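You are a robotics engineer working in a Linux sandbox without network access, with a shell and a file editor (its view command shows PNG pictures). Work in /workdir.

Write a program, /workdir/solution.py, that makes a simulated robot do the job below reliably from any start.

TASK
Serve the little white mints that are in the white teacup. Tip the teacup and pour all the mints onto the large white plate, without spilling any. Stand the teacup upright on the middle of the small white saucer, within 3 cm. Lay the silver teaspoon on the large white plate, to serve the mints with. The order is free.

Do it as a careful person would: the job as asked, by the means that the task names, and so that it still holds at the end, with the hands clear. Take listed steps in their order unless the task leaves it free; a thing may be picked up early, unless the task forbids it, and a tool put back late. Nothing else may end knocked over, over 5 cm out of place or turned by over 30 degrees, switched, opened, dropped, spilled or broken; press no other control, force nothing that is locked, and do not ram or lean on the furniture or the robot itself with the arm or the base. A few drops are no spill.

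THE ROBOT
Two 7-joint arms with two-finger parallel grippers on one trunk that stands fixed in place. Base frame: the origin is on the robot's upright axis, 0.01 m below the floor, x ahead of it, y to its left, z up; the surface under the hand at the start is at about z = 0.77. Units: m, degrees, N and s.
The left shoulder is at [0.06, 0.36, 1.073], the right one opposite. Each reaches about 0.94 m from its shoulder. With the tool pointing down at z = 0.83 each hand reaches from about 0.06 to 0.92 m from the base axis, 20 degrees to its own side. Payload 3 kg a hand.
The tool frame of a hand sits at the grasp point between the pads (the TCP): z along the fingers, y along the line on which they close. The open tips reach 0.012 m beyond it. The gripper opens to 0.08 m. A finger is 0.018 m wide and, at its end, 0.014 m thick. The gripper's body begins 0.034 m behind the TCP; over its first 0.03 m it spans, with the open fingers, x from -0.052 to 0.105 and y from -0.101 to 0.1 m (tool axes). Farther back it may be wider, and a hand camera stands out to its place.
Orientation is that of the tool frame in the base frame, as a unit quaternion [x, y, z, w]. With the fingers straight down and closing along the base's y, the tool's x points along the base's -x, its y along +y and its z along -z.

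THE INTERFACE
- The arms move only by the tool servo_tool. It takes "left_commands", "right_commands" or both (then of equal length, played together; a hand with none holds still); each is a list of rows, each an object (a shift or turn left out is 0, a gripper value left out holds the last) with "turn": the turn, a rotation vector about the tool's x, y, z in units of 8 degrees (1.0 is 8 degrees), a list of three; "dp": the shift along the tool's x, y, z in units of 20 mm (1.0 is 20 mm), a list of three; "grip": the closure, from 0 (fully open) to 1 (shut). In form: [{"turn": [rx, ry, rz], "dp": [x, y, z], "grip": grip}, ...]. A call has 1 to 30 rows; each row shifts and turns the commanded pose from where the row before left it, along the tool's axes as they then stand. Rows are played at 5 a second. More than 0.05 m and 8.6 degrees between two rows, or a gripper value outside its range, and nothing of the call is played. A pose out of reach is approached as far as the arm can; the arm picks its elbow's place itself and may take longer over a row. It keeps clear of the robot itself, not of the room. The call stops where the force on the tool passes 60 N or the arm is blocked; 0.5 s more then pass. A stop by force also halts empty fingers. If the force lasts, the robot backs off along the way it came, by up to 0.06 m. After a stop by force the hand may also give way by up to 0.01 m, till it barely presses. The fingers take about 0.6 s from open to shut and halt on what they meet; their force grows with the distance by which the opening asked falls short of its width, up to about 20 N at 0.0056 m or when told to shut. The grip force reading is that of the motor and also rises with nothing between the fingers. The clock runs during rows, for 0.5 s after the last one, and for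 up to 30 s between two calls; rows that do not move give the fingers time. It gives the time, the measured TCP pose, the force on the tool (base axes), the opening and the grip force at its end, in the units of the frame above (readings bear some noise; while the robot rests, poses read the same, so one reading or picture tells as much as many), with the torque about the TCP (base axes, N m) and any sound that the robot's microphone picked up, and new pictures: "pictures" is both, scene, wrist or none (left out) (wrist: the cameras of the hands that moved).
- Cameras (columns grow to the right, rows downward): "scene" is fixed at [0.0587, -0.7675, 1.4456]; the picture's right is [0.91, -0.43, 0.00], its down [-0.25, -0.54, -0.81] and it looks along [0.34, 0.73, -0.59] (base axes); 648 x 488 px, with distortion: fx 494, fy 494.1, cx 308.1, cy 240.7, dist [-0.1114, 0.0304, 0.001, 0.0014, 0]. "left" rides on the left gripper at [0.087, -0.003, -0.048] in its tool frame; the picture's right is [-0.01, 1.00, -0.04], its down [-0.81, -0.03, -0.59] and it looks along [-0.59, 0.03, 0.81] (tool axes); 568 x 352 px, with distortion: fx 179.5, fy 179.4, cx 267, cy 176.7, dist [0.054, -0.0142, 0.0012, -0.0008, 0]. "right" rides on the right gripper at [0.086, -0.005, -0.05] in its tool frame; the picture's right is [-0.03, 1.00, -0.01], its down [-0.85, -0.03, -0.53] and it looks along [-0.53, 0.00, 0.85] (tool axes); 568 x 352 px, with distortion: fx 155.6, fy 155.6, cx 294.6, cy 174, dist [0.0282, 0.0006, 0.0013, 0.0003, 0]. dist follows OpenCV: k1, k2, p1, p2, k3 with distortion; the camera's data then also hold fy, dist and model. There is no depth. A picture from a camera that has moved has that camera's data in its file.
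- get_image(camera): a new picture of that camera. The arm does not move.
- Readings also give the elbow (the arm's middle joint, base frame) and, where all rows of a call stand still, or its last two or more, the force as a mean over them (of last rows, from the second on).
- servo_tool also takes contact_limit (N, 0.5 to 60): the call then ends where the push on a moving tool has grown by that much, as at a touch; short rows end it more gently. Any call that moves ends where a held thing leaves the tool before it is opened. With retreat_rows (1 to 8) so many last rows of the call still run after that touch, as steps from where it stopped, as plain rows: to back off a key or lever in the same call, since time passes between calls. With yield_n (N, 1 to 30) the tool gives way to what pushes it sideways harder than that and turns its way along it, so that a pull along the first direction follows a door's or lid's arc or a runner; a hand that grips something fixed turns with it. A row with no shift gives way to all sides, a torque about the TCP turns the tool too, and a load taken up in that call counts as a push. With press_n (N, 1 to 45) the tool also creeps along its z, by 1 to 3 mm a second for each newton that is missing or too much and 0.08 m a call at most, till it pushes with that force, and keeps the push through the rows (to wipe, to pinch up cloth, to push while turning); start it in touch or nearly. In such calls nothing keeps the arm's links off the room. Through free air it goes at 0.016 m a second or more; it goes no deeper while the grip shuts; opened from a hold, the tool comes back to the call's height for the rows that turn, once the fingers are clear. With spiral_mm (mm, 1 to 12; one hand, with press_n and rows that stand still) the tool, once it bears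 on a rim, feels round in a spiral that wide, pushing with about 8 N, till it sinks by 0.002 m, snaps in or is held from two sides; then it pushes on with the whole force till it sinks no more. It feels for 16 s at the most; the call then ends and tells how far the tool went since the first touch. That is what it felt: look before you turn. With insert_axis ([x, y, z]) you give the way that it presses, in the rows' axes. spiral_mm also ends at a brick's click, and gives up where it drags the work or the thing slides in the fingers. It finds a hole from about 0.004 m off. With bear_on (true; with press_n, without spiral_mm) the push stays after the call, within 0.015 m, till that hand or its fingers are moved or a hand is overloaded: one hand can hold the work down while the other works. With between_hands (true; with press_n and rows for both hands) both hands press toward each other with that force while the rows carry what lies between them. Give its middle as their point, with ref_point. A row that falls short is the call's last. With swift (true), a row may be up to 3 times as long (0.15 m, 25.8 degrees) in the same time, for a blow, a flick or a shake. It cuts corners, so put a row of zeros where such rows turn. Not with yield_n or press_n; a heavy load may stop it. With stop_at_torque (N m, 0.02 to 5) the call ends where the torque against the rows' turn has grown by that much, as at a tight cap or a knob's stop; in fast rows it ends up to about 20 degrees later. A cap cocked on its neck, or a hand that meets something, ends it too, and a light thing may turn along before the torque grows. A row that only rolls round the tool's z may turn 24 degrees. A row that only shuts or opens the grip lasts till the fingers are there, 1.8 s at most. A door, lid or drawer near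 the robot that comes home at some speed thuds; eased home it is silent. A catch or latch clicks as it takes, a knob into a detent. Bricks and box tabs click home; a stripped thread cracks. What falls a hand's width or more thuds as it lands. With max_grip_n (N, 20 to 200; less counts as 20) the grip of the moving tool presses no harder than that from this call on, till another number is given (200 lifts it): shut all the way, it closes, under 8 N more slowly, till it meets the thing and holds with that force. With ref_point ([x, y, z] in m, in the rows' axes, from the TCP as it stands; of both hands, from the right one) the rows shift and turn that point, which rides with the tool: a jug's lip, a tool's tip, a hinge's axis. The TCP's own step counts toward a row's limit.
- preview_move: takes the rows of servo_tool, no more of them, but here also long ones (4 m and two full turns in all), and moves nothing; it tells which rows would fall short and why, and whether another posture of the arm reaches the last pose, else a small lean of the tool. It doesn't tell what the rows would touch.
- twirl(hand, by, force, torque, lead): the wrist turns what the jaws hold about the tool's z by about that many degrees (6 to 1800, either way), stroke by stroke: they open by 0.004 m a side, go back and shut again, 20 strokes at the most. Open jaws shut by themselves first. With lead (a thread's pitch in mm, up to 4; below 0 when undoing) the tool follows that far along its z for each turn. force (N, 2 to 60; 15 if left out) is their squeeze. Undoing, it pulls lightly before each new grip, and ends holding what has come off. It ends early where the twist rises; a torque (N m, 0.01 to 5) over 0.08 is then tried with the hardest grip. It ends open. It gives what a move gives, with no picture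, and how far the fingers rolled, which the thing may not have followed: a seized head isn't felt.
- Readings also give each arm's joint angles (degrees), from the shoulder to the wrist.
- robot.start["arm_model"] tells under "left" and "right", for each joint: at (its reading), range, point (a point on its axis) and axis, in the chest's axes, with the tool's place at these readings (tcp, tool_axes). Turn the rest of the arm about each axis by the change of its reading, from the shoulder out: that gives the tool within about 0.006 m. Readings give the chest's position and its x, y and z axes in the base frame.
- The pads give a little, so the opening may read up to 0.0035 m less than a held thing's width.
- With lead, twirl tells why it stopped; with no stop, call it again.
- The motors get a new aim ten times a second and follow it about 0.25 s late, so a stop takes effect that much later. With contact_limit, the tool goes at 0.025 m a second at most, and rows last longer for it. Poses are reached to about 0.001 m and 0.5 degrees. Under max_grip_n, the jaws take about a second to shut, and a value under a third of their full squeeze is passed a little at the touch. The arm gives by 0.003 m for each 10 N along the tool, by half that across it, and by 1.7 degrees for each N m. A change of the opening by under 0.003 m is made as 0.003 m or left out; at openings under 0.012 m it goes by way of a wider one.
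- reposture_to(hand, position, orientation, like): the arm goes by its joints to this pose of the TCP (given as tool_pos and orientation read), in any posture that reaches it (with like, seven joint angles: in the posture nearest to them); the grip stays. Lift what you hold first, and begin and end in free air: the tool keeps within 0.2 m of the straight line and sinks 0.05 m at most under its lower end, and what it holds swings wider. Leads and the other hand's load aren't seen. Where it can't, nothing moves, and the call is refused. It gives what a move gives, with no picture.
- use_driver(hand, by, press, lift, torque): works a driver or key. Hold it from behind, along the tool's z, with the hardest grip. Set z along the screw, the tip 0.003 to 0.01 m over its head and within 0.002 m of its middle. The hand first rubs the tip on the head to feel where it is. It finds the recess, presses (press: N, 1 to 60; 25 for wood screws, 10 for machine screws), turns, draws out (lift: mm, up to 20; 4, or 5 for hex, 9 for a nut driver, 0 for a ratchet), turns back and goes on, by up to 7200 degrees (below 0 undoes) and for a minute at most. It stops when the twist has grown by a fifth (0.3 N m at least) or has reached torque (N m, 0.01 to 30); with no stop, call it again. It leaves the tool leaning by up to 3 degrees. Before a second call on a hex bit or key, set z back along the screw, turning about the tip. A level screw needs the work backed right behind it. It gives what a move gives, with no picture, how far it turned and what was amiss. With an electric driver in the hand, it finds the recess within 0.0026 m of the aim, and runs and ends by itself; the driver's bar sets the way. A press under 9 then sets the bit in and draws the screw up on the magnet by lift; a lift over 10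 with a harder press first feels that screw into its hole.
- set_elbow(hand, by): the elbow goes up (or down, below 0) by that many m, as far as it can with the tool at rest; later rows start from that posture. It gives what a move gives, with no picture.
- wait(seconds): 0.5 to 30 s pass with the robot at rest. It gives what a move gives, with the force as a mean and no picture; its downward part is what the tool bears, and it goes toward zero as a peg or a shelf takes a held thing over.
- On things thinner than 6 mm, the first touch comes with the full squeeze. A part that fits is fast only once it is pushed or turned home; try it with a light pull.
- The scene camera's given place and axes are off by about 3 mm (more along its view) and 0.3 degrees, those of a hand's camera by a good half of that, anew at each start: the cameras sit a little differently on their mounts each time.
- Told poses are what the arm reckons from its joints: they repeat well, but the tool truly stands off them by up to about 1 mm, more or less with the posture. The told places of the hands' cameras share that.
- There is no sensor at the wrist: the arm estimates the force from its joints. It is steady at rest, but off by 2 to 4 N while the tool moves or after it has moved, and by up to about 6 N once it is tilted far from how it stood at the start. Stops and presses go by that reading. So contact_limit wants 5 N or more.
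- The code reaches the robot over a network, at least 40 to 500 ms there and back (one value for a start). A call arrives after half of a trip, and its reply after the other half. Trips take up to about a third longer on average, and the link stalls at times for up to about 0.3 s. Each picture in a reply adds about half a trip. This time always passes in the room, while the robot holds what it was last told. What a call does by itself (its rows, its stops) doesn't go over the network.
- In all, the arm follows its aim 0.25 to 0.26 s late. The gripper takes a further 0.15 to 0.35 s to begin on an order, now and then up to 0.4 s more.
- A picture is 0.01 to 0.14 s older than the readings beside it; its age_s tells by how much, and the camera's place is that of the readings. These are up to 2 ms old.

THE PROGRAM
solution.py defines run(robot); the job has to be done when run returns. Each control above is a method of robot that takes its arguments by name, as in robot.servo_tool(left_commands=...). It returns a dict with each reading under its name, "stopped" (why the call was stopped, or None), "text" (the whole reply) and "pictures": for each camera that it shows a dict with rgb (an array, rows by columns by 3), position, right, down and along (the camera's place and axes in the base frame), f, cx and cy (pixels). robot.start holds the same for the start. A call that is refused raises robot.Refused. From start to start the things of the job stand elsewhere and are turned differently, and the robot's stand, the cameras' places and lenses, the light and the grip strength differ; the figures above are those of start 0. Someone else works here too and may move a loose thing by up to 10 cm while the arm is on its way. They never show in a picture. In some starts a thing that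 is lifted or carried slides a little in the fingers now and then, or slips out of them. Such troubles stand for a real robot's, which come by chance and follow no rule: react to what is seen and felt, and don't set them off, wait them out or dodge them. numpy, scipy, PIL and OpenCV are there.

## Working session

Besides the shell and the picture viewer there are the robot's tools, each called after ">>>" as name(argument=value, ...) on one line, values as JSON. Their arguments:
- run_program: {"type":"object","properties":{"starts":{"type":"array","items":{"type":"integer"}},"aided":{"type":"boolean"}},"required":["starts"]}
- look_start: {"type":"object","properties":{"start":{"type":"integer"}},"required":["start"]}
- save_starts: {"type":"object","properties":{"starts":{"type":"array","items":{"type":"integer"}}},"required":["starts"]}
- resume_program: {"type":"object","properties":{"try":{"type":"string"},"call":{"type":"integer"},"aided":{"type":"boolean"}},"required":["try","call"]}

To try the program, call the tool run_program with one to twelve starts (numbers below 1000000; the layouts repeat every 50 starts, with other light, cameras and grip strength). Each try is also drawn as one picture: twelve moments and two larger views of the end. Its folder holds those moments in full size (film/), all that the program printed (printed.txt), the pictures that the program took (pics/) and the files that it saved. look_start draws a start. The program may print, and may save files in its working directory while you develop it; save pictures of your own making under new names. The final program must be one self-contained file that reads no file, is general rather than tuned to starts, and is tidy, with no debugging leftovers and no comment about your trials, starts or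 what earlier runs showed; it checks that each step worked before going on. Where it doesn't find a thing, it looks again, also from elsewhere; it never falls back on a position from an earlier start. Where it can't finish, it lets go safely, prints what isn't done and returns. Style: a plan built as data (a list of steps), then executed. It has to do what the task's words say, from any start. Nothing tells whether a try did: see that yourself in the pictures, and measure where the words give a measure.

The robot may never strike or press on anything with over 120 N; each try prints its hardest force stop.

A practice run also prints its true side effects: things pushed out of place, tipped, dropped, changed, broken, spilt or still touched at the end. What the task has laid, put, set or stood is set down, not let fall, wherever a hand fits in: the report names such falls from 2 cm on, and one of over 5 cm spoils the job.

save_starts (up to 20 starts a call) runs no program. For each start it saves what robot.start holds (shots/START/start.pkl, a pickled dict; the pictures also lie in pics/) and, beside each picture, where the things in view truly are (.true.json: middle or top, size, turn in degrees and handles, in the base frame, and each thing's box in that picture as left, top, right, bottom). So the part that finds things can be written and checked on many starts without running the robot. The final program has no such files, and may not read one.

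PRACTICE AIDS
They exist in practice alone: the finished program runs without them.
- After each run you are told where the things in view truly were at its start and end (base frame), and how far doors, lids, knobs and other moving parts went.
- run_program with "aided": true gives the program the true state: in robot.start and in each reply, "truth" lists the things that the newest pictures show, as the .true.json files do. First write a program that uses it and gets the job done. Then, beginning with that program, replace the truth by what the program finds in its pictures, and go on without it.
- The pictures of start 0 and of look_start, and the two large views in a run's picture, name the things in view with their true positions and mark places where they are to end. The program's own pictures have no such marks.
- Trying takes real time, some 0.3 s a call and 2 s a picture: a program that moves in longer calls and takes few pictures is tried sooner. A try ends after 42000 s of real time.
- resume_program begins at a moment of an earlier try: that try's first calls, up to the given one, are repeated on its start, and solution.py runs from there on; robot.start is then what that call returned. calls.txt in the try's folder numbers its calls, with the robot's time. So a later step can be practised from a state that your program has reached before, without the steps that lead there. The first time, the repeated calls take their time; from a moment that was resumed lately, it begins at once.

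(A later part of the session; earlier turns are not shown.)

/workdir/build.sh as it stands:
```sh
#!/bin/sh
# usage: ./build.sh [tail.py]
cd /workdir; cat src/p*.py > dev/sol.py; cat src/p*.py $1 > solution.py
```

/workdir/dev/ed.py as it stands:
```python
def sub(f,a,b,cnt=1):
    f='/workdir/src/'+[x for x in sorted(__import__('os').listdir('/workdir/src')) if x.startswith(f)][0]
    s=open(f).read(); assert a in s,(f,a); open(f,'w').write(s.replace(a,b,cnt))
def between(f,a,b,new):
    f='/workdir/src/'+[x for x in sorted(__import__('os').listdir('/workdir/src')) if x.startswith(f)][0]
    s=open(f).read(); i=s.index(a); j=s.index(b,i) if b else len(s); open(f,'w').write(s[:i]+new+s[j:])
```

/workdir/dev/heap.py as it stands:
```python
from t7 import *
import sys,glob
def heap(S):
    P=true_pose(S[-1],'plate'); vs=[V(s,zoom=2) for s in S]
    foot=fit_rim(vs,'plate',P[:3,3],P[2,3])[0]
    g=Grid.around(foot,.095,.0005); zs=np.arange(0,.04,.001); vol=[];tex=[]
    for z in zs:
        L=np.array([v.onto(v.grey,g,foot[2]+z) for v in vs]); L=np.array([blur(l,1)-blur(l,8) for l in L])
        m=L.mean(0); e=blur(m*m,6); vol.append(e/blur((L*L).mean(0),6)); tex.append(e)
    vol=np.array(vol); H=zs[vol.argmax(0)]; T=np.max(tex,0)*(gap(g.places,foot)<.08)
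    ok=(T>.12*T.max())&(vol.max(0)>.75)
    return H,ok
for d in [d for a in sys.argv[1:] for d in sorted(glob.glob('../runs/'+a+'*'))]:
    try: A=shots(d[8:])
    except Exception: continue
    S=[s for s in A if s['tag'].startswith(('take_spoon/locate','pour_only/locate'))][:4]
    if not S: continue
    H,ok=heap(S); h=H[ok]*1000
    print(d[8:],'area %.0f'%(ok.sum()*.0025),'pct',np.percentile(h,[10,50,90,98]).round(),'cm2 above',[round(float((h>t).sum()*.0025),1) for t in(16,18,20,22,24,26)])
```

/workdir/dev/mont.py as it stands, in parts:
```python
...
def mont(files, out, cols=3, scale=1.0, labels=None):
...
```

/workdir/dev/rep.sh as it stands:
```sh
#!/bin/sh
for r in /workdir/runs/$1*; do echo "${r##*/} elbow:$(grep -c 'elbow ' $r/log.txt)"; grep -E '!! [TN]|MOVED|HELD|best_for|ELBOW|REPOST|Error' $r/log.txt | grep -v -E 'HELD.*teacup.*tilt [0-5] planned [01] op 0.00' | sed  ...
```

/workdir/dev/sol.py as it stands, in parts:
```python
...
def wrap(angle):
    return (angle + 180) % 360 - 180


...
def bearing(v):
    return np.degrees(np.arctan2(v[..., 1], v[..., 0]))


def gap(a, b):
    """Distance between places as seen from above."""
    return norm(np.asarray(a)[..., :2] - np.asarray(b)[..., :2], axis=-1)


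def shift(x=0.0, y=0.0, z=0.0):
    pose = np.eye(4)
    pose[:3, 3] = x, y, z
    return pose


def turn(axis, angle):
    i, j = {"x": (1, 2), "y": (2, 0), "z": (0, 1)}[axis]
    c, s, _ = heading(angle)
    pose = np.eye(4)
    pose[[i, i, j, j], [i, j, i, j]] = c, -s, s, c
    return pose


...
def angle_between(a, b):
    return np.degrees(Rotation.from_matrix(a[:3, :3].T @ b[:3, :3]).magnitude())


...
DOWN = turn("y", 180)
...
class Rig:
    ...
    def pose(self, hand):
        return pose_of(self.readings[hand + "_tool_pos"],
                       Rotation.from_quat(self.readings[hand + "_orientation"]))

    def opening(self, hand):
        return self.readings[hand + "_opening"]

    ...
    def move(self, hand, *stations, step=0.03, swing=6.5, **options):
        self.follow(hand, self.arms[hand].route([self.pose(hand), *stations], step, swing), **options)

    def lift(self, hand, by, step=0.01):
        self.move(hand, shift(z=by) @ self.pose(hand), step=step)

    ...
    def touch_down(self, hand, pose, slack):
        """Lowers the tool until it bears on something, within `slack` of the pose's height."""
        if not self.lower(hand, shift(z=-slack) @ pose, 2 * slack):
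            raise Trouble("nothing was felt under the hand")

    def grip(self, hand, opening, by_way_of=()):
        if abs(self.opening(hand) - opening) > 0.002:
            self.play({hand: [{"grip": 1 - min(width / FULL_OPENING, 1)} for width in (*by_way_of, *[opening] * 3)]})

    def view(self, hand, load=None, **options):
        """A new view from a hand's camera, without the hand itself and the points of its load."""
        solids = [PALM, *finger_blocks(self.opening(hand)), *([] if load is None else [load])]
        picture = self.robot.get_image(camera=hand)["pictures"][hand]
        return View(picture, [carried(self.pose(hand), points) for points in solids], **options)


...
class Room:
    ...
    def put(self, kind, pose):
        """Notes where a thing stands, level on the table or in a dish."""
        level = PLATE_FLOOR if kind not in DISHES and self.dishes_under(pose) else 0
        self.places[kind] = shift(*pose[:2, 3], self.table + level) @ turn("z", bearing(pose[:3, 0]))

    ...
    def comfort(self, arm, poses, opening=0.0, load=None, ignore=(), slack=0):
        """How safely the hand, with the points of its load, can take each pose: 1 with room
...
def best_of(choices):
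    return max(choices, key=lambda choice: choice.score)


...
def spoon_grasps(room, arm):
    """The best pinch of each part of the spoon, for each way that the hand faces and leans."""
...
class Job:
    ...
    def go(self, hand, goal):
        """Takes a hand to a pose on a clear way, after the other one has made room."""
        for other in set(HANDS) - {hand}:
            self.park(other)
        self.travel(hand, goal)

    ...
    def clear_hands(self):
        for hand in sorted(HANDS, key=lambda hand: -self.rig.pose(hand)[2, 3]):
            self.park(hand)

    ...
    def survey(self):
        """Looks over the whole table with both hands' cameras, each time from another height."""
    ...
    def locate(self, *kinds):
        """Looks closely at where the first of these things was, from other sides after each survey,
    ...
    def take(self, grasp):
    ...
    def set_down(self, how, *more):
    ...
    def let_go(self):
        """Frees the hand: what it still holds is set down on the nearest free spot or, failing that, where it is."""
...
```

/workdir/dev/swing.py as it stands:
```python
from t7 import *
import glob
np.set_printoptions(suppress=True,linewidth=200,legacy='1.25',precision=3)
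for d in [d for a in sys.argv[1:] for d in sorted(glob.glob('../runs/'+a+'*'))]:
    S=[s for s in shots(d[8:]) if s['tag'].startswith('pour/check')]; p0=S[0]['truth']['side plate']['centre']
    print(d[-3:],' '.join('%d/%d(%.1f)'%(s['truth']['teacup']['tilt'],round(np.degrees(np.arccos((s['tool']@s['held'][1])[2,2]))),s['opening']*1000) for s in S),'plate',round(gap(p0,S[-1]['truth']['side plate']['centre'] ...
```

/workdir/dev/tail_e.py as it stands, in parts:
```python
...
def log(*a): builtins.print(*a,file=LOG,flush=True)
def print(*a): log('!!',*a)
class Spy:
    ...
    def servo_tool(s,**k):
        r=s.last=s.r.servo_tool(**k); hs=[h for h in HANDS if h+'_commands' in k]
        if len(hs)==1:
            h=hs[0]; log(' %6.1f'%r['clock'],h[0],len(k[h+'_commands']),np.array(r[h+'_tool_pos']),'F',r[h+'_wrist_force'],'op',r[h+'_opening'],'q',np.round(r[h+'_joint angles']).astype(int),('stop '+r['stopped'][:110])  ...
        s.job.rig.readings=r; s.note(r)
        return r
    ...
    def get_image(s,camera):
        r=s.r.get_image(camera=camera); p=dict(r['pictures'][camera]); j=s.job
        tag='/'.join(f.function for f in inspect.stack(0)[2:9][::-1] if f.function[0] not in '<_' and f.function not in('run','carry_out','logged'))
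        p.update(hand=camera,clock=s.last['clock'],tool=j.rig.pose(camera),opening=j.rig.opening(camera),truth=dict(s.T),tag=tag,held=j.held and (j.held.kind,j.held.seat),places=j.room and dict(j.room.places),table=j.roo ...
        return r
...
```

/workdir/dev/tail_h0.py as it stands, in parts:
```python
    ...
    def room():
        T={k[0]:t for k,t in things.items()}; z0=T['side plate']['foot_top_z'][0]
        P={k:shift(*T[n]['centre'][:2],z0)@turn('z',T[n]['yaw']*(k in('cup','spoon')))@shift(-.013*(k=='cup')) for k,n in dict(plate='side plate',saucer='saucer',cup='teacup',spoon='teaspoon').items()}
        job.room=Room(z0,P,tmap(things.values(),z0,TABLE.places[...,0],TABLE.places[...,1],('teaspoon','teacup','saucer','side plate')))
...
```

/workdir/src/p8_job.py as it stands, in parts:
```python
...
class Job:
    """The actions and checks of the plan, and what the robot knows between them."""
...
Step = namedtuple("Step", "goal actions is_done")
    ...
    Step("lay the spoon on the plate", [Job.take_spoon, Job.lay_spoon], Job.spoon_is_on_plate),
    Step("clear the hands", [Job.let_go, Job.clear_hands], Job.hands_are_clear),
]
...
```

```bash
cd /workdir/dev; ./rep.sh 039 | grep -E '^039|!!' | cut -c1-80 | uniq -c; grep -c ' Done:' ../runs/039*/log.txt | cut -d: -f2 | xargs; python3 heap.py 039 | cut -c1-44; python3 swing.py 039 | cut -c1-130; grep -h mem ../runs/039*/log.txt | xargs; awk 'length>120{print FILENAME":"FNR}' ../src/*.py
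```

```text
      1 039_start100 elbow:3
      1 039_start164 elbow:5
      2 !! the cup has slipped in the fingers
      1 !! the cup is not where it was
      1 !! the spoon is not where it was
      1 039_start252 elbow:3
      1 039_start256 elbow:7
      1 039_start265 elbow:10
      1 !! the spoon is not where it was
      1 039_start269 elbow:2
      1 !! the cup has slipped in the fingers
5 5 5 5 5 5
039_start100 area 29 pct [ 8. 10. 12. 15.] c
039_start164 area 52 pct [ 8.  9. 10. 12.] c
039_start252 area 39 pct [ 9. 11. 14. 15.] c
039_start256 area 29 pct [ 8.  8. 10. 12.] c
039_start265 area 52 pct [ 8.  9. 11. 12.] c
039_start269 area 29 pct [ 8. 10. 13. 14.] c
100 82/80(4.6) 93/91(4.6) 99/97(4.6) 104/103(4.6) 111/109(4.6) 116/115(4.6) plate 0
164 78/80(5.4) 93/91(5.4) 92/97(5.4) 101/103(5.1) 79/80(4.5) 90/91(4.5) 96/96(4.5) 102/102(4.5) 106/109(4.2) 107/114(4.2) plate 0
252 79/80(4.6) 90/91(4.8) 95/96(4.8) 102/103(4.8) 108/109(4.8) 113/114(4.8) plate 0
256 80/80(4.3) 90/90(4.3) 97/97(4.3) 102/102(4.3) 108/109(4.3) 114/115(4.3) plate 0
265 80/80(3.9) 91/91(3.9) 97/97(3.9) 101/103(3.9) 107/109(3.9) 113/115(3.9) plate 0
269 71/80(3.4) 77/80(4.2) 85/91(4.2) 93/97(3.8) 99/103(3.8) 103/109(3.8) 111/115(3.8) plate 0
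mem 613 mem 703 mem 613 mem 613 mem 646 mem 645
```

```bash
cd /workdir/dev && python3 swing.py 029 030 033 034 | python3 -c "
import sys,re
n=0
for l in sys.stdin:
    v=[(int(a),int(b),float(c)) for a,b,c in re.findall(r'(\d+)/(\d+)\(([\d.]+)\)',l)]; n+=1
    ev=[(q[1],q[0]-q[1],round(q[2]-p[2],1)) for p,q in zip(v,v[1:]) if q[1]>=p[1]-3 and abs(q[2]-p[2])>.15]
    if ev: print(l[:3],ev)
print(n)"; grep -E '!! T|HELD.*teacup|MOVED.*teacup|== (take_for|set_down|start)' ../runs/039_start164/log.txt | sed -E 's/Trying to [^:]*://; s/ +/ /g; s/teacup//' | cut -c1-90 | head -42
```

```text
154 [(116, 2, -0.2)]
169 [(100, -3, -0.2), (105, -7, -0.2), (116, -3, -0.3), (128, -4, -0.2)]
159 [(111, 2, -0.3)]
164 [(117, -6, -0.3)]
169 [(111, -1, -0.2)]
200 [(105, 0, -0.2), (111, 0, 0.2), (116, 0, -0.2)]
202 [(100, -2, -0.4)]
213 [(117, -1, -0.2)]
24
== take_for cup choose_stand choose_pour
 HELD 154.7  [ 0. -2. -1.] tilt 3 planned 1 op 0.0054
 HELD 206.5  [ 2. 0. -2.] tilt 92 planned 97 op 0.0054
 HELD 215.6  [-2. -2. -0.] tilt 101 planned 96 op 0.0051
!! the cup has slipped in the fingers
== start_afresh
== set_down choose_aside
 HELD 255.7  [-4. -7. -2.] tilt 0 planned 0 op 0.023
== take_for cup choose_stand choose_pour
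 HELD 423.8  [-2. 2. -2.] tilt 4 planned 0 op 0.0045
 HELD 487.5  [-5. 3. -2.] tilt 107 planned 114 op 0.0042
 HELD 493.4  [-3. 2. 1.] tilt 125 planned 130 op 0.0042
 HELD 514.0  [-5. 2. -1.] tilt 12 planned 20 op 0.0038
== set_down choose_stand
!! the cup has slipped in the fingers
== start_afresh
== set_down choose_aside
 HELD 542.9  [0. 3. 2.] tilt 10 planned 11 op 0.0038
 HELD 547.9  [-2. 2. 0.] tilt 10 planned 6 op 0.0038
 HELD 563.0  [-5. 5. 1.] tilt 0 planned 0 op 0.0218
== take_for cup choose_stand
 MOVED 756.3  [0.41, 0.057, 0.788] 81.0 -> [0.4, 0.124, 0.788] 80.0 0
!! the cup is not where it was
== start_afresh
== take_for cup choose_stand
 HELD 933.2  [ 1. -0. -1.] tilt 3 planned 0 op 0.0038
== set_down choose_stand
== take_for spoon choose_lay
== set_down choose_aside
== set_down choose_lay
== take_for spoon choose_lay
!! the spoon is not where it was
== start_afresh
```

```bash
cd /workdir/dev && python3 - <<'E'
from ed import *
sub('p8','''    Step("clear the hands"''','''    Step("see that the cup is still on the saucer", [Job.take_cup_to_stand, Job.stand_cup], Job.cup_is_on_saucer),
    Step("clear the hands"''')
f='/workdir/src/p8_job.py'; s=open(f).read().rstrip('\n')+'\n'; open(f,'w').write(s)
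E
cd .. && ./build.sh && python3 - <<'E'
import ast,re,collections
src=open('solution.py').read(); t=ast.parse(src)
loads=collections.Counter(n.id for n in ast.walk(t) if isinstance(n,ast.Name) and isinstance(n.ctx,ast.Load))
loads.update(n.attr for n in ast.walk(t) if isinstance(n,ast.Attribute) and isinstance(n.ctx,ast.Load))
defs={n.name for n in ast.walk(t) if isinstance(n,(ast.FunctionDef,ast.ClassDef))}|{n.id for n in ast.walk(t) if isinstance(n,ast.Name) and isinstance(n.ctx,ast.Store)}|{n.attr for n in ast.walk(t) if isinstance(n,ast.Attribute) and isinstance(n.ctx,ast.Store)}|{a.asname or a.name for n in ast.walk(t) if isinstance(n,(ast.Import,ast.ImportFrom)) for a in n.names}
print('unused',[d for d in defs if not loads[d]])
for f in ast.walk(t):
    if isinstance(f,ast.FunctionDef):
        used={n.id for n in ast.walk(f) if isinstance(n,ast.Name) and isinstance(n.ctx,ast.Load)}
        u=[a.arg for a in f.args.args if a.arg not in used]+[n.id for n in ast.walk(f) if isinstance(n,ast.Name) and isinstance(n.ctx,ast.Store) and n.id not in used and n.id!='_']
        if u: print(f.name,u)
print([i+1 for i,l in enumerate(src.splitlines()) if len(l)>120], re.findall(r'truth|open\(|pickle|print\(',src), len(src.splitlines()))
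E
cp solution.py tmp/final_v1.py
```

```text
unused ['_', '__init__', 'run']
[] ['print(', 'print('] 1383
```

>>> run_program(starts=[20,21,22,23,24,25])

```text
start 20: the program ran to its end; ended at 547 s after 241 calls; force stops 0; side effects: none; picture: runs/040_start20/film.png
truly, at the start (base frame, m): teacup middle [0.485, 0.013, 0.787], turned -3.0 degrees; side plate middle [0.403, -0.359, 0.766], turned -115.0 degrees; saucer top [0.543, 0.294, 0.762], turned -7.0 degrees; teaspoon middle [0.833, 0.216, 0.763], turned 81.0 degrees; tumbler middle [0.653, 0.152, 0.802], turned 35.0 degrees; saucer middle [0.543, 0.294, 0.766], turned -7.0 degrees; tea timer middle [0.762, 0.095, 0.82], turned 57.0 degrees; mug middle [0.714, 0.326, 0.803], turned 159.0 degrees; poetry book middle [0.661, -0.423, 0.787], turned 72.0 degrees; travel book middle [0.661, -0.423, 0.767], turned 85.0 degrees
truly, at the end (base frame, m): teacup middle [0.532, 0.291, 0.793], turned -180.0 degrees; side plate middle [0.403, -0.359, 0.766], turned -115.0 degrees; saucer top [0.543, 0.294, 0.762], turned -7.0 degrees; teaspoon middle [0.39, -0.344, 0.769], turned 38.0 degrees; water jug middle [0.666, 0.732, 0.861], turned 123.0 degrees
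truly, parts that move: kettle lid turns from 0 (shut) to 82 (open) degrees: -0 at the start, -0 to -0 on the way, -0 at the end
Done: find the things on the table.
Done: pour all the mints onto the plate.
Done: stand the cup on the middle of the saucer.
Done: lay the spoon on the plate.
Done: see that the cup is still on the saucer.
Done: clear the hands.

start 21: the program ran to its end; ended at 483 s after 225 calls; force stops 0; side effects: none; picture: runs/040_start21/film.png
truly, at the start (base frame, m): teacup middle [0.402, -0.023, 0.794], turned -156.0 degrees; side plate middle [0.396, -0.392, 0.773], turned -128.0 degrees; saucer top [0.424, 0.306, 0.769], turned 83.0 degrees; teaspoon middle [0.794, 0.233, 0.77], turned 81.0 degrees; tumbler middle [0.656, 0.211, 0.809], turned 114.0 degrees; mug middle [0.733, 0.351, 0.81], turned -131.0 degrees; tea timer middle [0.732, 0.007, 0.823], turned 88.0 degrees; sugar bowl lid middle [0.925, 0.192, 0.839], turned 109.0 degrees; mug middle [0.645, 0.488, 0.81], turned -173.0 degrees; saucer middle [0.424, 0.306, 0.773], turned 83.0 degrees; sugar bowl middle [0.925, 0.192, 0.795], turned 109.0 degrees; milk jug middle [0.819, 0.454, 0.813], turned -172.0 degrees; teapot lid middle [1.01, 0.358, 0.892], turned 104.0 degrees
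truly, at the end (base frame, m): teacup middle [0.42, 0.297, 0.8], turned -120.0 degrees; side plate middle [0.396, -0.392, 0.773], turned -128.0 degrees; saucer top [0.424, 0.306, 0.769], turned 83.0 degrees; teaspoon middle [0.422, -0.365, 0.779], turned 135.0 degrees; water jug middle [0.643, 0.638, 0.868], turned 78.0 degrees
truly, parts that move: kettle lid turns from 0 (shut) to 82 (open) degrees: -0 at the start, -0 to -0 on the way, -0 at the end
Done: find the things on the table.
Done: pour all the mints onto the plate.
Done: stand the cup on the middle of the saucer.
Done: lay the spoon on the plate.
Done: see that the cup is still on the saucer.
Done: clear the hands.

start 22: the program ran to its end; ended at 632 s after 266 calls; force stops 0; side effects: none; picture: runs/040_start22/film.png
truly, at the start (base frame, m): teacup middle [0.544, -0.006, 0.79], turned -127.0 degrees; side plate middle [0.427, -0.417, 0.769], turned -44.0 degrees; saucer top [0.535, 0.242, 0.765], turned -179.0 degrees; teaspoon middle [0.755, 0.212, 0.766], turned 96.0 degrees; tumbler middle [0.664, 0.178, 0.805], turned 120.0 degrees; tea timer middle [0.763, 0.069, 0.819], turned 87.0 degrees; saucer middle [0.535, 0.242, 0.769], turned -179.0 degrees; sugar bowl lid middle [0.863, 0.198, 0.835], turned 116.0 degrees; mug middle [0.754, 0.348, 0.806], turned -169.0 degrees; sugar bowl middle [0.863, 0.198, 0.791], turned 116.0 degrees; mug middle [0.7, 0.457, 0.806], turned -174.0 degrees; poetry book middle [0.678, -0.47, 0.79], turned 85.0 degrees; teapot lid middle [0.953, 0.382, 0.888], turned 74.0 degrees; travel book middle [0.678, -0.47, 0.77], turned 98.0 degrees
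truly, at the end (base frame, m): teacup middle [0.521, 0.245, 0.796], turned 178.0 degrees; side plate middle [0.427, -0.417, 0.769], turned -44.0 degrees; saucer top [0.535, 0.242, 0.765], turned -179.0 degrees; teaspoon middle [0.419, -0.387, 0.774], turned 16.0 degrees; water jug middle [0.691, 0.649, 0.864], turned 109.0 degrees
truly, parts that move: kettle lid turns from 0 (shut) to 82 (open) degrees: -0 at the start, -0 to -0 on the way, -0 at the end
Done: find the things on the table.
Done: pour all the mints onto the plate.
Done: stand the cup on the middle of the saucer.
Done: lay the spoon on the plate.
Done: see that the cup is still on the saucer.
Done: clear the hands.

start 23: the program ran to its end; ended at 2031 s after 823 calls; force stops 0; side effects: none; picture: runs/040_start23/film.png
truly, at the start (base frame, m): teacup middle [0.328, 0.055, 0.786], turned -70.0 degrees; side plate middle [0.408, -0.372, 0.765], turned -94.0 degrees; saucer top [0.349, 0.243, 0.761], turned -95.0 degrees; teaspoon middle [0.743, 0.276, 0.762], turned 86.0 degrees; poetry book middle [0.704, -0.418, 0.786], turned 43.0 degrees; travel book middle [0.704, -0.418, 0.766], turned 56.0 degrees; tea timer middle [0.706, 0.045, 0.813], turned 45.0 degrees; tumbler middle [0.65, 0.242, 0.801], turned 130.0 degrees; saucer middle [0.349, 0.243, 0.765], turned -95.0 degrees; mug middle [0.632, 0.365, 0.802], turned -115.0 degrees
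truly, at the end (base frame, m): teacup middle [0.359, 0.241, 0.792], turned -20.0 degrees; side plate middle [0.408, -0.372, 0.765], turned -94.0 degrees; saucer top [0.349, 0.243, 0.761], turned -95.0 degrees; teaspoon middle [0.66, 0.329, 0.762], turned -128.0 degrees; water jug middle [0.601, 0.692, 0.86], turned 136.0 degrees; mug middle [0.578, 0.521, 0.802], turned 155.0 degrees
truly, parts that move: spray bottle trigger turns from 0 (shut) to 20 (open) degrees: -0 at the start, -0 to -0 on the way, -0 at the end; kettle lid turns from 0 (shut) to 82 (open) degrees: -0 at the start, -0 to -0 on the way, -0 at the end
Done: find the things on the table.
Done: pour all the mints onto the plate.
Done: stand the cup on the middle of the saucer.
Trying to lay the spoon on the plate: the fingers got no good hold on the spoon
Trying to lay the spoon on the plate: the spoon is not where it was
Trying to lay the spoon on the plate: the spoon is not where it was
Trying to lay the spoon on the plate: no hand can get at the spoon
Trying to lay the spoon on the plate: the spoon has moved
Trying to lay the spoon on the plate: the spoon is not where it was
Trying to lay the spoon on the plate: the spoon has moved
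Trying to lay the spoon on the plate: no hand can get at the spoon
Trying to lay the spoon on the plate: the spoon is not where it was
Trying to lay the spoon on the plate: no hand can get at the spoon
NOT done: lay the spoon on the plate.
Done: see that the cup is still on the saucer.
Done: clear the hands.

start 24: the program ran to its end; ended at 518 s after 228 calls; force stops 0; side effects: none; picture: runs/040_start24/film.png
truly, at the start (base frame, m): teacup middle [0.305, -0.226, 0.8], turned -155.0 degrees; side plate middle [0.587, -0.208, 0.779], turned -15.0 degrees; saucer top [0.425, 0.111, 0.775], turned -32.0 degrees; teaspoon middle [0.7, 0.14, 0.776], turned -83.0 degrees; poetry book middle [0.596, -0.492, 0.801], turned 51.0 degrees; tumbler middle [0.587, 0.165, 0.815], turned 30.0 degrees; travel book middle [0.596, -0.492, 0.781], turned 64.0 degrees; saucer middle [0.425, 0.111, 0.779], turned -32.0 degrees; mug middle [0.721, 0.273, 0.816], turned -162.0 degrees; tea timer middle [0.734, 0.001, 0.83], turned 92.0 degrees; mug middle [0.646, 0.407, 0.816], turned 107.0 degrees
truly, at the end (base frame, m): teacup middle [0.425, 0.097, 0.806], turned -77.0 degrees; side plate middle [0.585, -0.209, 0.779], turned -15.0 degrees; saucer top [0.425, 0.111, 0.775], turned -32.0 degrees; teaspoon middle [0.552, -0.227, 0.785], turned 121.0 degrees; water jug middle [0.651, 0.711, 0.874], turned 79.0 degrees; poetry book middle [0.596, -0.492, 0.801], turned 51.0 degrees; travel book middle [0.596, -0.492, 0.781], turned 64.0 degrees; napkin middle [0.601, -0.751, 0.771], its own corners [[0.703, -0.852, 0.769], [0.703, -0.846, 0.771], [0.695, -0.848, 0.772], [0.692, -0.851, 0.773]], 26% lying open
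truly, parts that move: kettle switch turns from 0 (shut) to 14 (open) degrees: 0 at the start, 0 to 0 on the way, 0 at the end; kettle lid turns from 0 (shut) to 82 (open) degrees: -0 at the start, -0 to -0 on the way, -0 at the end
Done: find the things on the table.
Done: pour all the mints onto the plate.
Done: stand the cup on the middle of the saucer.
Done: lay the spoon on the plate.
Done: see that the cup is still on the saucer.
Done: clear the hands.

start 25: the program ran to its end; ended at 802 s after 310 calls; force stops 0; side effects: none; picture: runs/040_start25/film.png
truly, at the start (base frame, m): teacup middle [0.622, -0.052, 0.793], turned 70.0 degrees; side plate middle [0.381, -0.429, 0.772], turned 170.0 degrees; saucer top [0.428, 0.145, 0.768], turned 108.0 degrees; teaspoon middle [0.717, 0.25, 0.769], turned 95.0 degrees; poetry book middle [0.609, -0.393, 0.793], turned 92.0 degrees; travel book middle [0.609, -0.393, 0.773], turned 105.0 degrees; tea timer middle [0.693, 0.098, 0.823], turned 124.0 degrees; tumbler middle [0.569, 0.281, 0.808], turned 135.0 degrees; sugar bowl lid middle [0.821, 0.234, 0.838], turned 104.0 degrees; saucer middle [0.428, 0.145, 0.772], turned 108.0 degrees; sugar bowl middle [0.821, 0.234, 0.794], turned 104.0 degrees; mug middle [0.618, 0.378, 0.809], turned -160.0 degrees; napkin middle [0.656, -0.672, 0.763], its own corners [[0.768, -0.762, 0.762], [0.767, -0.756, 0.763], [0.76, -0.759, 0.764], [0.757, -0.762, 0.766]], 26% lying open; lid middle [0.955, 0.222, 0.869], turned 107.0 degrees
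truly, at the end (base frame, m): teacup middle [0.428, 0.157, 0.799], turned 87.0 degrees; side plate middle [0.381, -0.429, 0.772], turned 170.0 degrees; saucer top [0.428, 0.146, 0.768], turned 108.0 degrees; teaspoon middle [0.393, -0.396, 0.777], turned 160.0 degrees; water jug middle [0.507, 0.756, 0.867], turned 165.0 degrees; mug middle [0.569, 0.556, 0.809], turned 127.0 degrees
truly, parts that move: kettle lid turns from 0 (shut) to 82 (open) degrees: -0 at the start, -0 to -0 on the way, -0 at the end
Done: find the things on the table.
Done: pour all the mints onto the plate.
Done: stand the cup on the middle of the saucer.
Trying to lay the spoon on the plate: stopped in row 3 (left hand): the held thing left the tool; the commanded pose is now the measured one
Done: lay the spoon on the plate.
Done: see that the cup is still on the saucer.
Done: clear the hands.
```

```bash
cd /workdir; ls runs/040_start23/pics | grep png | sed -n '48,72p' | xargs; grep -n get_image runs/040_start23/calls.txt | sed -n '45,66p' | cut -d: -f2 | cut -d' ' -f1,2 | xargs; cat runs/040_start23/pics/$(ls runs/040_start23/pics | grep json | sed -n 50p) | head -c 600; ls runs/040_start23/pics | wc -l; cat dev/mont.py
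```

```text
198_right.png 200_right.png 202_right.png 204_right.png 211_left.png 213_left.png 216_left.png 218_left.png 222_left.png 226_left.png 243_left.png 244_right.png 246_left.png 247_right.png 249_left.png 250_right.png 253_left.png 254_right.png 256_left.png 257_right.png 259_left.png 260_right.png 262_left.png 263_right.png 265_left.png
167 334.3 169 336.6 171 338.9 173 341.2 179 369.0 181 370.9 183 373.2 185 375.5 189 391.1 192 400.5 208 442.3 209 442.5 211 445.0 212 445.3 214 447.7 215 448.0 217 450.3 218 450.6 220 453.1 221 453.3 223 455.6 224 455.9
{"position": [0.4541, -0.4191, 1.0019], "right": [0.1512, 0.9885, -0.0005], "down": [0.985, -0.1506, 0.0835], "along": [0.0825, -0.0132, -0.9966], "f": 161.4, "cx": 288.6, "cy": 175.6, "fy": 161.3, "dist": [0.0498, -0.0006, 0.0005, -0.0012, 0], "model": "radial", "age_s": 0.102}636
import sys, cv2, numpy as np
def mont(files, out, cols=3, scale=1.0, labels=None):
    ims=[]
    for i,f in enumerate(files):
        im=cv2.imread(f) if isinstance(f,str) else f.copy()
        if scale!=1: im=cv2.resize(im,None,fx=scale,fy=scale,interpolation=cv2.INTER_AREA if scale<1 else cv2.INTER_CUBIC)
        if labels: cv2.putText(im,str(labels[i]),(5,20),0,0.6,(0,255,255),2)
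        ims.append(im)
    h=max(i.shape[0] for i in ims); w=max(i.shape[1] for i in ims)
    rows=(len(ims)+cols-1)//cols
    M=np.zeros((rows*h,cols*w,3),np.uint8)
    for i,im in enumerate(ims): M[(i//cols)*h:(i//cols)*h+im.shape[0],(i%cols)*w:(i%cols)*w+im.shape[1]]=im
    cv2.imwrite(out,M)
```

```bash
cd /workdir/dev && ls ../runs/040_start23/pics | grep png | sed -n '73,100p' | sed 's/.png//' | xargs; python3 -c "
from mont import *
N=['213_left','222_left','226_left','259_left','262_left','256_left']
mont(['../runs/040_start23/pics/%s.png'%n for n in N],'../tmp/a.jpg',3,.85,N)"
```

```text
266_right 268_left 269_right 280_right 282_right 284_right 286_right 293_left 295_left 298_left 300_left 305_left 311_left 312_right 314_left 315_right 318_left 319_right 321_left 322_right 324_left 325_right 327_left 328_right 330_left 331_right 333_left 334_right
```

View /workdir/tmp/a.jpg

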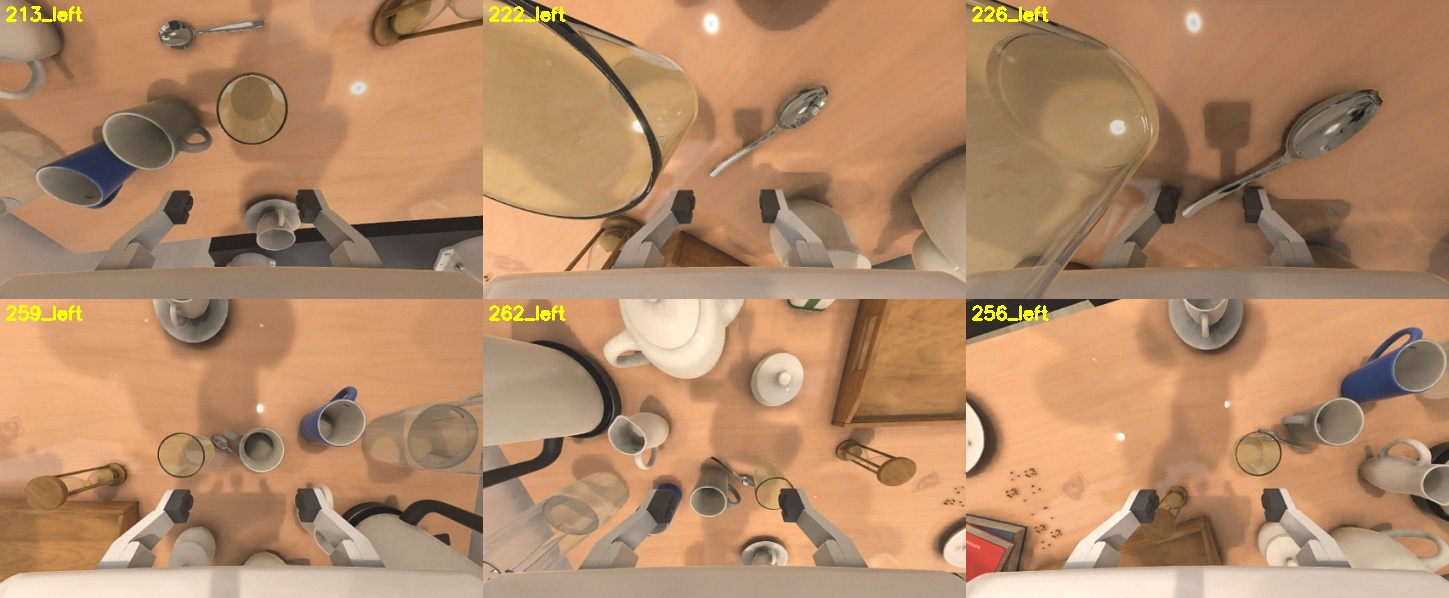

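```bash
cd /workdir && sed -n 189,204p runs/040_start23/calls.txt | xargs; cat > solution.py <<'E'
def run(robot):
    s=robot.start; print(s['clock'],s['left_tool_pos'],s['left_opening'],s['left_wrist_force'])
    def show(r):
        t=[t for t in robot.get_image(camera='left')['truth'] if t['name']=='teaspoon']; print(r['left_opening'],r['left_tool_pos'][2],[(x['centre'],x['yaw'],x['tilt']) for x in t])
    show(s)
E
```

```text
189 391.1 s get_image 190 397.9 s servo_tool 191 400.4 s servo_tool 192 400.5 s get_image 193 405.5 s servo_tool 194 407.1 s servo_tool 195 408.6 s servo_tool 196 410.2 s servo_tool 197 411.8 s servo_tool 198 413.0 s servo_tool 199 414.7 s servo_tool 200 416.3 s servo_tool 201 418.1 s servo_tool 202 427.1 s servo_tool 203 431.7 s servo_tool 204 435.3 s servo_tool
```

>>> resume_program(try="040_start23", call=193, aided=true)

```text
start 23: the program ran to its end; ended at 406 s after 1 calls; force stops 0; side effects: none; picture: runs/041_start23/film.png
truly, at the start (base frame, m): teacup middle [0.328, 0.055, 0.786], turned -70.0 degrees; side plate middle [0.408, -0.372, 0.765], turned -94.0 degrees; saucer top [0.349, 0.243, 0.761], turned -95.0 degrees; teaspoon middle [0.743, 0.276, 0.762], turned 86.0 degrees; poetry book middle [0.704, -0.418, 0.786], turned 43.0 degrees; travel book middle [0.704, -0.418, 0.766], turned 56.0 degrees; tea timer middle [0.706, 0.045, 0.813], turned 45.0 degrees; tumbler middle [0.65, 0.242, 0.801], turned 130.0 degrees; saucer middle [0.349, 0.243, 0.765], turned -95.0 degrees; mug middle [0.632, 0.365, 0.802], turned -115.0 degrees
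truly, at the end (base frame, m): teacup middle [0.359, 0.241, 0.792], turned -20.0 degrees; side plate middle [0.408, -0.372, 0.765], turned -94.0 degrees; saucer top [0.349, 0.243, 0.761], turned -95.0 degrees; teaspoon middle [0.66, 0.329, 0.762], turned -128.0 degrees; tumbler middle [0.65, 0.242, 0.801], turned 130.0 degrees; sugar bowl middle [0.867, 0.238, 0.787], turned 91.0 degrees; sugar bowl lid middle [0.867, 0.238, 0.831], turned 91.0 degrees; mug middle [0.632, 0.365, 0.802], turned -115.0 degrees; tea timer middle [0.706, 0.045, 0.813], turned 45.0 degrees; teapot middle [0.95, 0.394, 0.814], turned 112.0 degrees; milk jug middle [0.768, 0.503, 0.805], turned 179.0 degrees; teapot lid middle [0.949, 0.397, 0.884], turned 112.0 degrees; tea tin middle [1.019, 0.176, 0.811], turned 81.0 degrees; lid middle [1.019, 0.176, 0.862], turned 81.0 degrees; mug middle [0.578, 0.521, 0.802], turned 155.0 degrees; saucer middle [0.349, 0.243, 0.765], turned -95.0 degrees
truly, parts that move: kettle lid turns from 0 (shut) to 82 (open) degrees: -0 at the start, -0 to -0 on the way, -0 at the end; spray bottle trigger turns from 0 (shut) to 20 (open) degrees: -0 at the start, -0 to -0 on the way, -0 at the end
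405.5 [0.7398, 0.2382, 0.7679] 0.0 [1.3, -2.6, -2.3]
0.0 0.7679 [([0.66, 0.329, 0.762], -128.0, 18)]
```

```bash
cd /workdir; cat > solution.py <<'E'
import numpy as np,cv2
def run(robot):
    s=robot.start; print(s['left_tool_pos'],s['left_orientation'],s['left_opening'],s['left_wrist_force']); ims=[]
    def show(w,r):
        g=robot.get_image(camera='left'); x=[t for t in g['truth'] if t['name']=='teaspoon'][0]; ims.append(g['pictures']['left']['rgb'][60:300,150:480,::-1])
        print(round(w*1000),round(r['left_opening']*1000,1),r['left_gripper_force'],*x['centre'],x['yaw'],x['tilt'])
    show(0,s)
    for w in [*np.arange(round(s['left_opening'],2),.012,-.0031)[1:],0]:
        show(w,robot.servo_tool(left_commands=[{'grip':1-w/.08}]))
    cv2.imwrite('m.jpg',np.vstack([np.hstack(ims[:3]),np.hstack(ims[-3:])]))
E
```

```text
(no output)
```

>>> resume_program(try="040_start23", call=192, aided=true)

```text
start 23: the program ran to its end; ended at 420 s after 27 calls; force stops 0; side effects: teaspoon is still touched; picture: runs/042_start23/film.png
truly, at the start (base frame, m): teacup middle [0.328, 0.055, 0.786], turned -70.0 degrees; side plate middle [0.408, -0.372, 0.765], turned -94.0 degrees; saucer top [0.349, 0.243, 0.761], turned -95.0 degrees; teaspoon middle [0.743, 0.276, 0.762], turned 86.0 degrees; poetry book middle [0.704, -0.418, 0.786], turned 43.0 degrees; travel book middle [0.704, -0.418, 0.766], turned 56.0 degrees; tea timer middle [0.706, 0.045, 0.813], turned 45.0 degrees; tumbler middle [0.65, 0.242, 0.801], turned 130.0 degrees; saucer middle [0.349, 0.243, 0.765], turned -95.0 degrees; mug middle [0.632, 0.365, 0.802], turned -115.0 degrees
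truly, at the end (base frame, m): teacup middle [0.359, 0.241, 0.792], turned -20.0 degrees; side plate middle [0.408, -0.372, 0.765], turned -94.0 degrees; saucer top [0.349, 0.243, 0.761], turned -95.0 degrees; teaspoon middle [0.714, 0.27, 0.765], turned 124.0 degrees; tumbler middle [0.65, 0.242, 0.801], turned 130.0 degrees; sugar bowl middle [0.867, 0.238, 0.787], turned 91.0 degrees; sugar bowl lid middle [0.867, 0.238, 0.831], turned 91.0 degrees; mug middle [0.632, 0.365, 0.802], turned -115.0 degrees; tea timer middle [0.706, 0.045, 0.813], turned 45.0 degrees; teapot middle [0.95, 0.394, 0.814], turned 112.0 degrees; milk jug middle [0.768, 0.503, 0.805], turned 179.0 degrees; teapot lid middle [0.949, 0.397, 0.884], turned 112.0 degrees; tea tin middle [1.019, 0.176, 0.811], turned 81.0 degrees; lid middle [1.019, 0.176, 0.862], turned 81.0 degrees; mug middle [0.578, 0.521, 0.802], turned 155.0 degrees; saucer middle [0.349, 0.243, 0.765], turned -95.0 degrees
truly, parts that move: kettle lid turns from 0 (shut) to 82 (open) degrees: -0 at the start, -0 to -0 on the way, -0 at the end; spray bottle trigger turns from 0 (shut) to 20 (open) degrees: -0 at the start, -0 to -0 on the way, -0 at the end
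[0.7398, 0.238, 0.7677] [0.392, 0.916, 0.033, -0.081] 0.0502 [-0.1, 0.4, 0.5]
0 50.2 0.2 0.743 0.276 0.762 86.0 0
47 46.9 0.2 0.743 0.276 0.762 86.0 0
44 43.9 0.0 0.743 0.276 0.762 86.0 0
41 40.9 0.0 0.743 0.276 0.762 86.0 0
38 38.0 0.0 0.743 0.276 0.762 86.0 0
35 34.0 0.1 0.742 0.276 0.762 86.0 0
31 31.0 0.1 0.742 0.275 0.762 86.0 0
28 28.1 0.0 0.726 0.274 0.762 103.0 13
25 25.1 0.0 0.727 0.275 0.762 104.0 13
22 22.1 0.0 0.727 0.275 0.762 105.0 13
19 19.1 0.1 0.728 0.276 0.762 106.0 13
16 15.8 0.0 0.716 0.271 0.762 121.0 13
13 12.9 0.1 0.717 0.273 0.762 123.0 13
0 1.3 44.9 0.714 0.27 0.765 124.0 87
```

```bash
cd /workdir
cat > dev/tail_i.py <<'E'


def run(robot):
    job=Job(robot); rig=job.rig; h='left'; arm=rig.arms[h]; f=open('log.txt','w')
    def truth(): return [t for t in rig.readings['truth'] if t['name']=='teaspoon'][0]
    job.survey(); z0=job.room.table
    def S(): t=truth(); return shift(*t['centre'][:2],z0)@turn('z',t['yaw'])
    def extract(*near):
        for k in range(4):
            try: job.locate('spoon'); job.take(best_of(spoon_grasps(job.room,arm))); job.set_down(choose_aside,*near); break
            except Trouble as e: print(e,file=f); job.let_go()
        rig.view(h); rig.lift(h,.005)
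    extract(); spot=job.room.places['spoon'][:3,3]; rng=np.random.RandomState(int(z0*1e6)%1000)
    def attempt(x,skew,lean,roll,mode):
        if gap(S()[:3,3],spot)>.06: job.room.put('spoon',S()); extract(spot)
        t=truth(); job.room.put('spoon',S()); opts=[]
        for facing,sg in itertools.product((0,180),(1,-1)):
            att=turn('z',facing)@turn('x',roll)@turn('y',-lean)@DOWN@shift(z=-.007); P=S()@shift(x,0,.008)@turn('z',sg*skew)@att; E=P@inv(shift(x,0,.008)@att)
            opts.append((min(job.room.comfort(arm,P,.06,ignore=('spoon',)),.5)*4-angle_between(P,rig.pose(h))/300-gap(E[:3,3],spot)*10,P,E,facing))
        sc,P,E,facing=max(opts,key=lambda o:o[0]); rig.grip(h,.05)
        if angle_between(P,rig.pose(h))>100: job.go(h,shift(z=.03)@P)
        rig.move(h,shift(z=.03)@P,shift(z=.012)@P); rig.touch_down(h,P,.014); t1=t
        if mode=='A': rig.grip(h,0,by_way_of=np.arange(.05,.012,-.0031))
        else:
            rig.grip(h,.0096,by_way_of=np.arange(.0096,.05,.0033)[::-1])
            if mode=='C': rig.grip(h,.0135)
            t1=truth(); rig.grip(h,0)
        e=truth(); o=rig.opening(h)
        print('T',mode,x,skew,lean,roll,facing,t['tilt'],t1['tilt'],round(o*1000,1),e['tilt'],round(gap(e['centre'],E[:3,3])*1000),round(abs(wrap(e['yaw']-bearing(E[:3,0])))),file=f,flush=True)
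        rig.grip(h,max(o+.006,.0135)); rig.grip(h,.035); rig.lift(h,.025,.02)
    for k in range(48):
        try: attempt(rng.choice([-.038,-.038,-.026,-.014,0,.011,-.055]),rng.choice([24,36,42,48]),rng.choice([-20,-10,0,10]),rng.choice([-6,0,0,6]),MODES[k%len(MODES)])
        except (Trouble,IndexError) as e: print('E',str(e)[:70],file=f); rig.grip(h,.04); rig.lift(h,.06,.02); rig.view(h); rig.lift(h,.005)
    job.clear_hands()
MODES='ABC'
E
cat > dev/itab.py <<'E'
import sys,glob,numpy as np
R=[l.split()[1:] for a in sys.argv[1:] for f in glob.glob('/workdir/runs/%s*/log.txt'%a) for l in open(f) if l.startswith('T ')]
M=np.array([r[0] for r in R]); A=np.array([r[1:] for r in R],float); x,skew,lean,roll,facing,t0,t1,o,tilt,d,dy=A.T
edge=(tilt>50)&(o>.6); lost=(o<=.6)|(d>25); jam=o>11
s=lambda k:'%d: e%d l%d j%d'%(k.sum(),edge[k].sum(),lost[k].sum(),jam[k].sum())
for m in sorted(set(M)):
    print(m,s(M==m))
    for n,v in(('x',x),('skew',skew),('lean',lean),('roll',abs(roll)),('t1',t1//8*8)): print('   ',n,' | '.join('%g %s'%(u,s((M==m)&(v==u))) for u in sorted(set(v[M==m]))))
for r,k in zip(R,lost|jam):
    if k: print(*r)
E
./build.sh dev/tail_i.py; python3 -c "import ast;ast.parse(open('solution.py').read())"
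```

```text
(no output)
```

>>> run_program(starts=[201,207,252,21], aided=true)

```text
start 201: the program ran to its end; ended at 1348 s after 554 calls; force stops 1, the hardest at 60 N; side effects: none; picture: runs/043_start201/film.png
truly, at the start (base frame, m): teacup middle [0.611, 0.007, 0.787], turned -100.0 degrees; side plate middle [0.348, -0.337, 0.766], turned -80.0 degrees; saucer top [0.394, 0.302, 0.763], turned 159.0 degrees; teaspoon middle [0.753, 0.254, 0.763], turned 95.0 degrees; tumbler middle [0.596, 0.21, 0.802], turned 40.0 degrees; poetry book middle [0.628, -0.364, 0.789], turned 137.0 degrees; travel book middle [0.628, -0.364, 0.768], turned 150.0 degrees; mug middle [0.641, 0.327, 0.804], turned -105.0 degrees; tea timer middle [0.769, 0.12, 0.814], turned 86.0 degrees; saucer middle [0.394, 0.302, 0.766], turned 159.0 degrees; sugar bowl lid middle [0.89, 0.18, 0.832], turned 54.0 degrees; sugar bowl middle [0.89, 0.18, 0.789], turned 54.0 degrees; mug middle [0.627, 0.535, 0.804], turned 125.0 degrees
truly, at the end (base frame, m): teacup middle [0.611, 0.007, 0.787], turned -100.0 degrees; side plate middle [0.348, -0.337, 0.766], turned -80.0 degrees; saucer top [0.394, 0.302, 0.763], turned 159.0 degrees; teaspoon middle [0.398, -0.088, 0.763], turned -143.0 degrees; water jug middle [0.616, 0.755, 0.861], turned 164.0 degrees; mug middle [0.627, 0.535, 0.804], turned 125.0 degrees
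truly, parts that move: kettle lid turns from 0 (shut) to 82 (open) degrees: -0 at the start, -0 to -0 on the way, -0 at the end

start 207: the program ran to its end; ended at 1821 s after 642 calls; force stops 0; side effects: side plate was pushed out of place; picture: runs/043_start207/film.png
truly, at the start (base frame, m): teacup middle [0.481, 0.029, 0.786], turned -124.0 degrees; side plate middle [0.451, -0.257, 0.765], turned 143.0 degrees; saucer top [0.403, 0.223, 0.761], turned -167.0 degrees; teaspoon middle [0.641, 0.172, 0.762], turned -144.0 degrees; tea timer middle [0.734, 0.15, 0.816], turned 91.0 degrees; tumbler middle [0.65, 0.294, 0.801], turned 125.0 degrees; sugar bowl lid middle [0.802, 0.292, 0.831], turned 109.0 degrees; mug middle [0.606, 0.401, 0.802], turned -180.0 degrees; sugar bowl middle [0.802, 0.292, 0.787], turned 109.0 degrees; saucer middle [0.403, 0.223, 0.765], turned -167.0 degrees
truly, at the end (base frame, m): teacup middle [0.481, 0.031, 0.786], turned -123.0 degrees; side plate middle [0.49, -0.328, 0.765], turned 122.0 degrees; saucer top [0.403, 0.223, 0.761], turned -167.0 degrees; teaspoon middle [0.417, -0.091, 0.762], turned 93.0 degrees; mug middle [0.569, 0.556, 0.802], turned 114.0 degrees; water jug middle [0.607, 0.811, 0.86], turned 116.0 degrees

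start 252: the program ran to its end; ended at 1447 s after 557 calls; force stops 1, the hardest at 60 N; side effects: none; picture: runs/043_start252/film.png
truly, at the start (base frame, m): teacup middle [0.641, 0.001, 0.791], turned -178.0 degrees; side plate middle [0.37, -0.446, 0.77], turned -3.0 degrees; saucer top [0.455, -0.091, 0.766], turned 19.0 degrees; teaspoon middle [0.815, 0.088, 0.767], turned -82.0 degrees; water jug middle [0.685, 0.649, 0.865], turned 133.0 degrees; poetry book middle [0.614, -0.486, 0.791], turned 51.0 degrees; travel book middle [0.614, -0.486, 0.771], turned 64.0 degrees; mug middle [0.709, 0.451, 0.807], turned 167.0 degrees; mug middle [0.706, 0.289, 0.807], turned 139.0 degrees
truly, at the end (base frame, m): teacup middle [0.641, 0.001, 0.791], turned -178.0 degrees; side plate middle [0.37, -0.446, 0.77], turned -3.0 degrees; saucer top [0.456, -0.09, 0.766], turned 21.0 degrees; teaspoon middle [0.432, -0.24, 0.768], turned 170.0 degrees; poetry book middle [0.614, -0.486, 0.791], turned 51.0 degrees
truly, parts that move: kettle lid turns from 0 (shut) to 82 (open) degrees: -0 at the start, -0 to -0 on the way, -0 at the end

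start 21: the program ran to its end; ended at 1450 s after 587 calls; force stops 0; side effects: none; picture: runs/043_start21/film.png
truly, at the start (base frame, m): teacup middle [0.402, -0.023, 0.794], turned -156.0 degrees; side plate middle [0.396, -0.392, 0.773], turned -128.0 degrees; saucer top [0.424, 0.306, 0.769], turned 83.0 degrees; teaspoon middle [0.794, 0.233, 0.77], turned 81.0 degrees; tumbler middle [0.656, 0.211, 0.809], turned 114.0 degrees; mug middle [0.733, 0.351, 0.81], turned -131.0 degrees; tea timer middle [0.732, 0.007, 0.823], turned 88.0 degrees; sugar bowl lid middle [0.925, 0.192, 0.839], turned 109.0 degrees; mug middle [0.645, 0.488, 0.81], turned -173.0 degrees; saucer middle [0.424, 0.306, 0.773], turned 83.0 degrees; sugar bowl middle [0.925, 0.192, 0.795], turned 109.0 degrees; milk jug middle [0.819, 0.454, 0.813], turned -172.0 degrees; teapot lid middle [1.01, 0.358, 0.892], turned 104.0 degrees
truly, at the end (base frame, m): teacup middle [0.402, -0.023, 0.794], turned -156.0 degrees; side plate middle [0.396, -0.392, 0.773], turned -128.0 degrees; saucer top [0.424, 0.306, 0.769], turned 83.0 degrees; teaspoon middle [0.621, -0.008, 0.77], turned 57.0 degrees; water jug middle [0.643, 0.638, 0.868], turned 78.0 degrees
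truly, parts that move: kettle lid turns from 0 (shut) to 82 (open) degrees: -0 at the start, -0 to -0 on the way, -0 at the end
```

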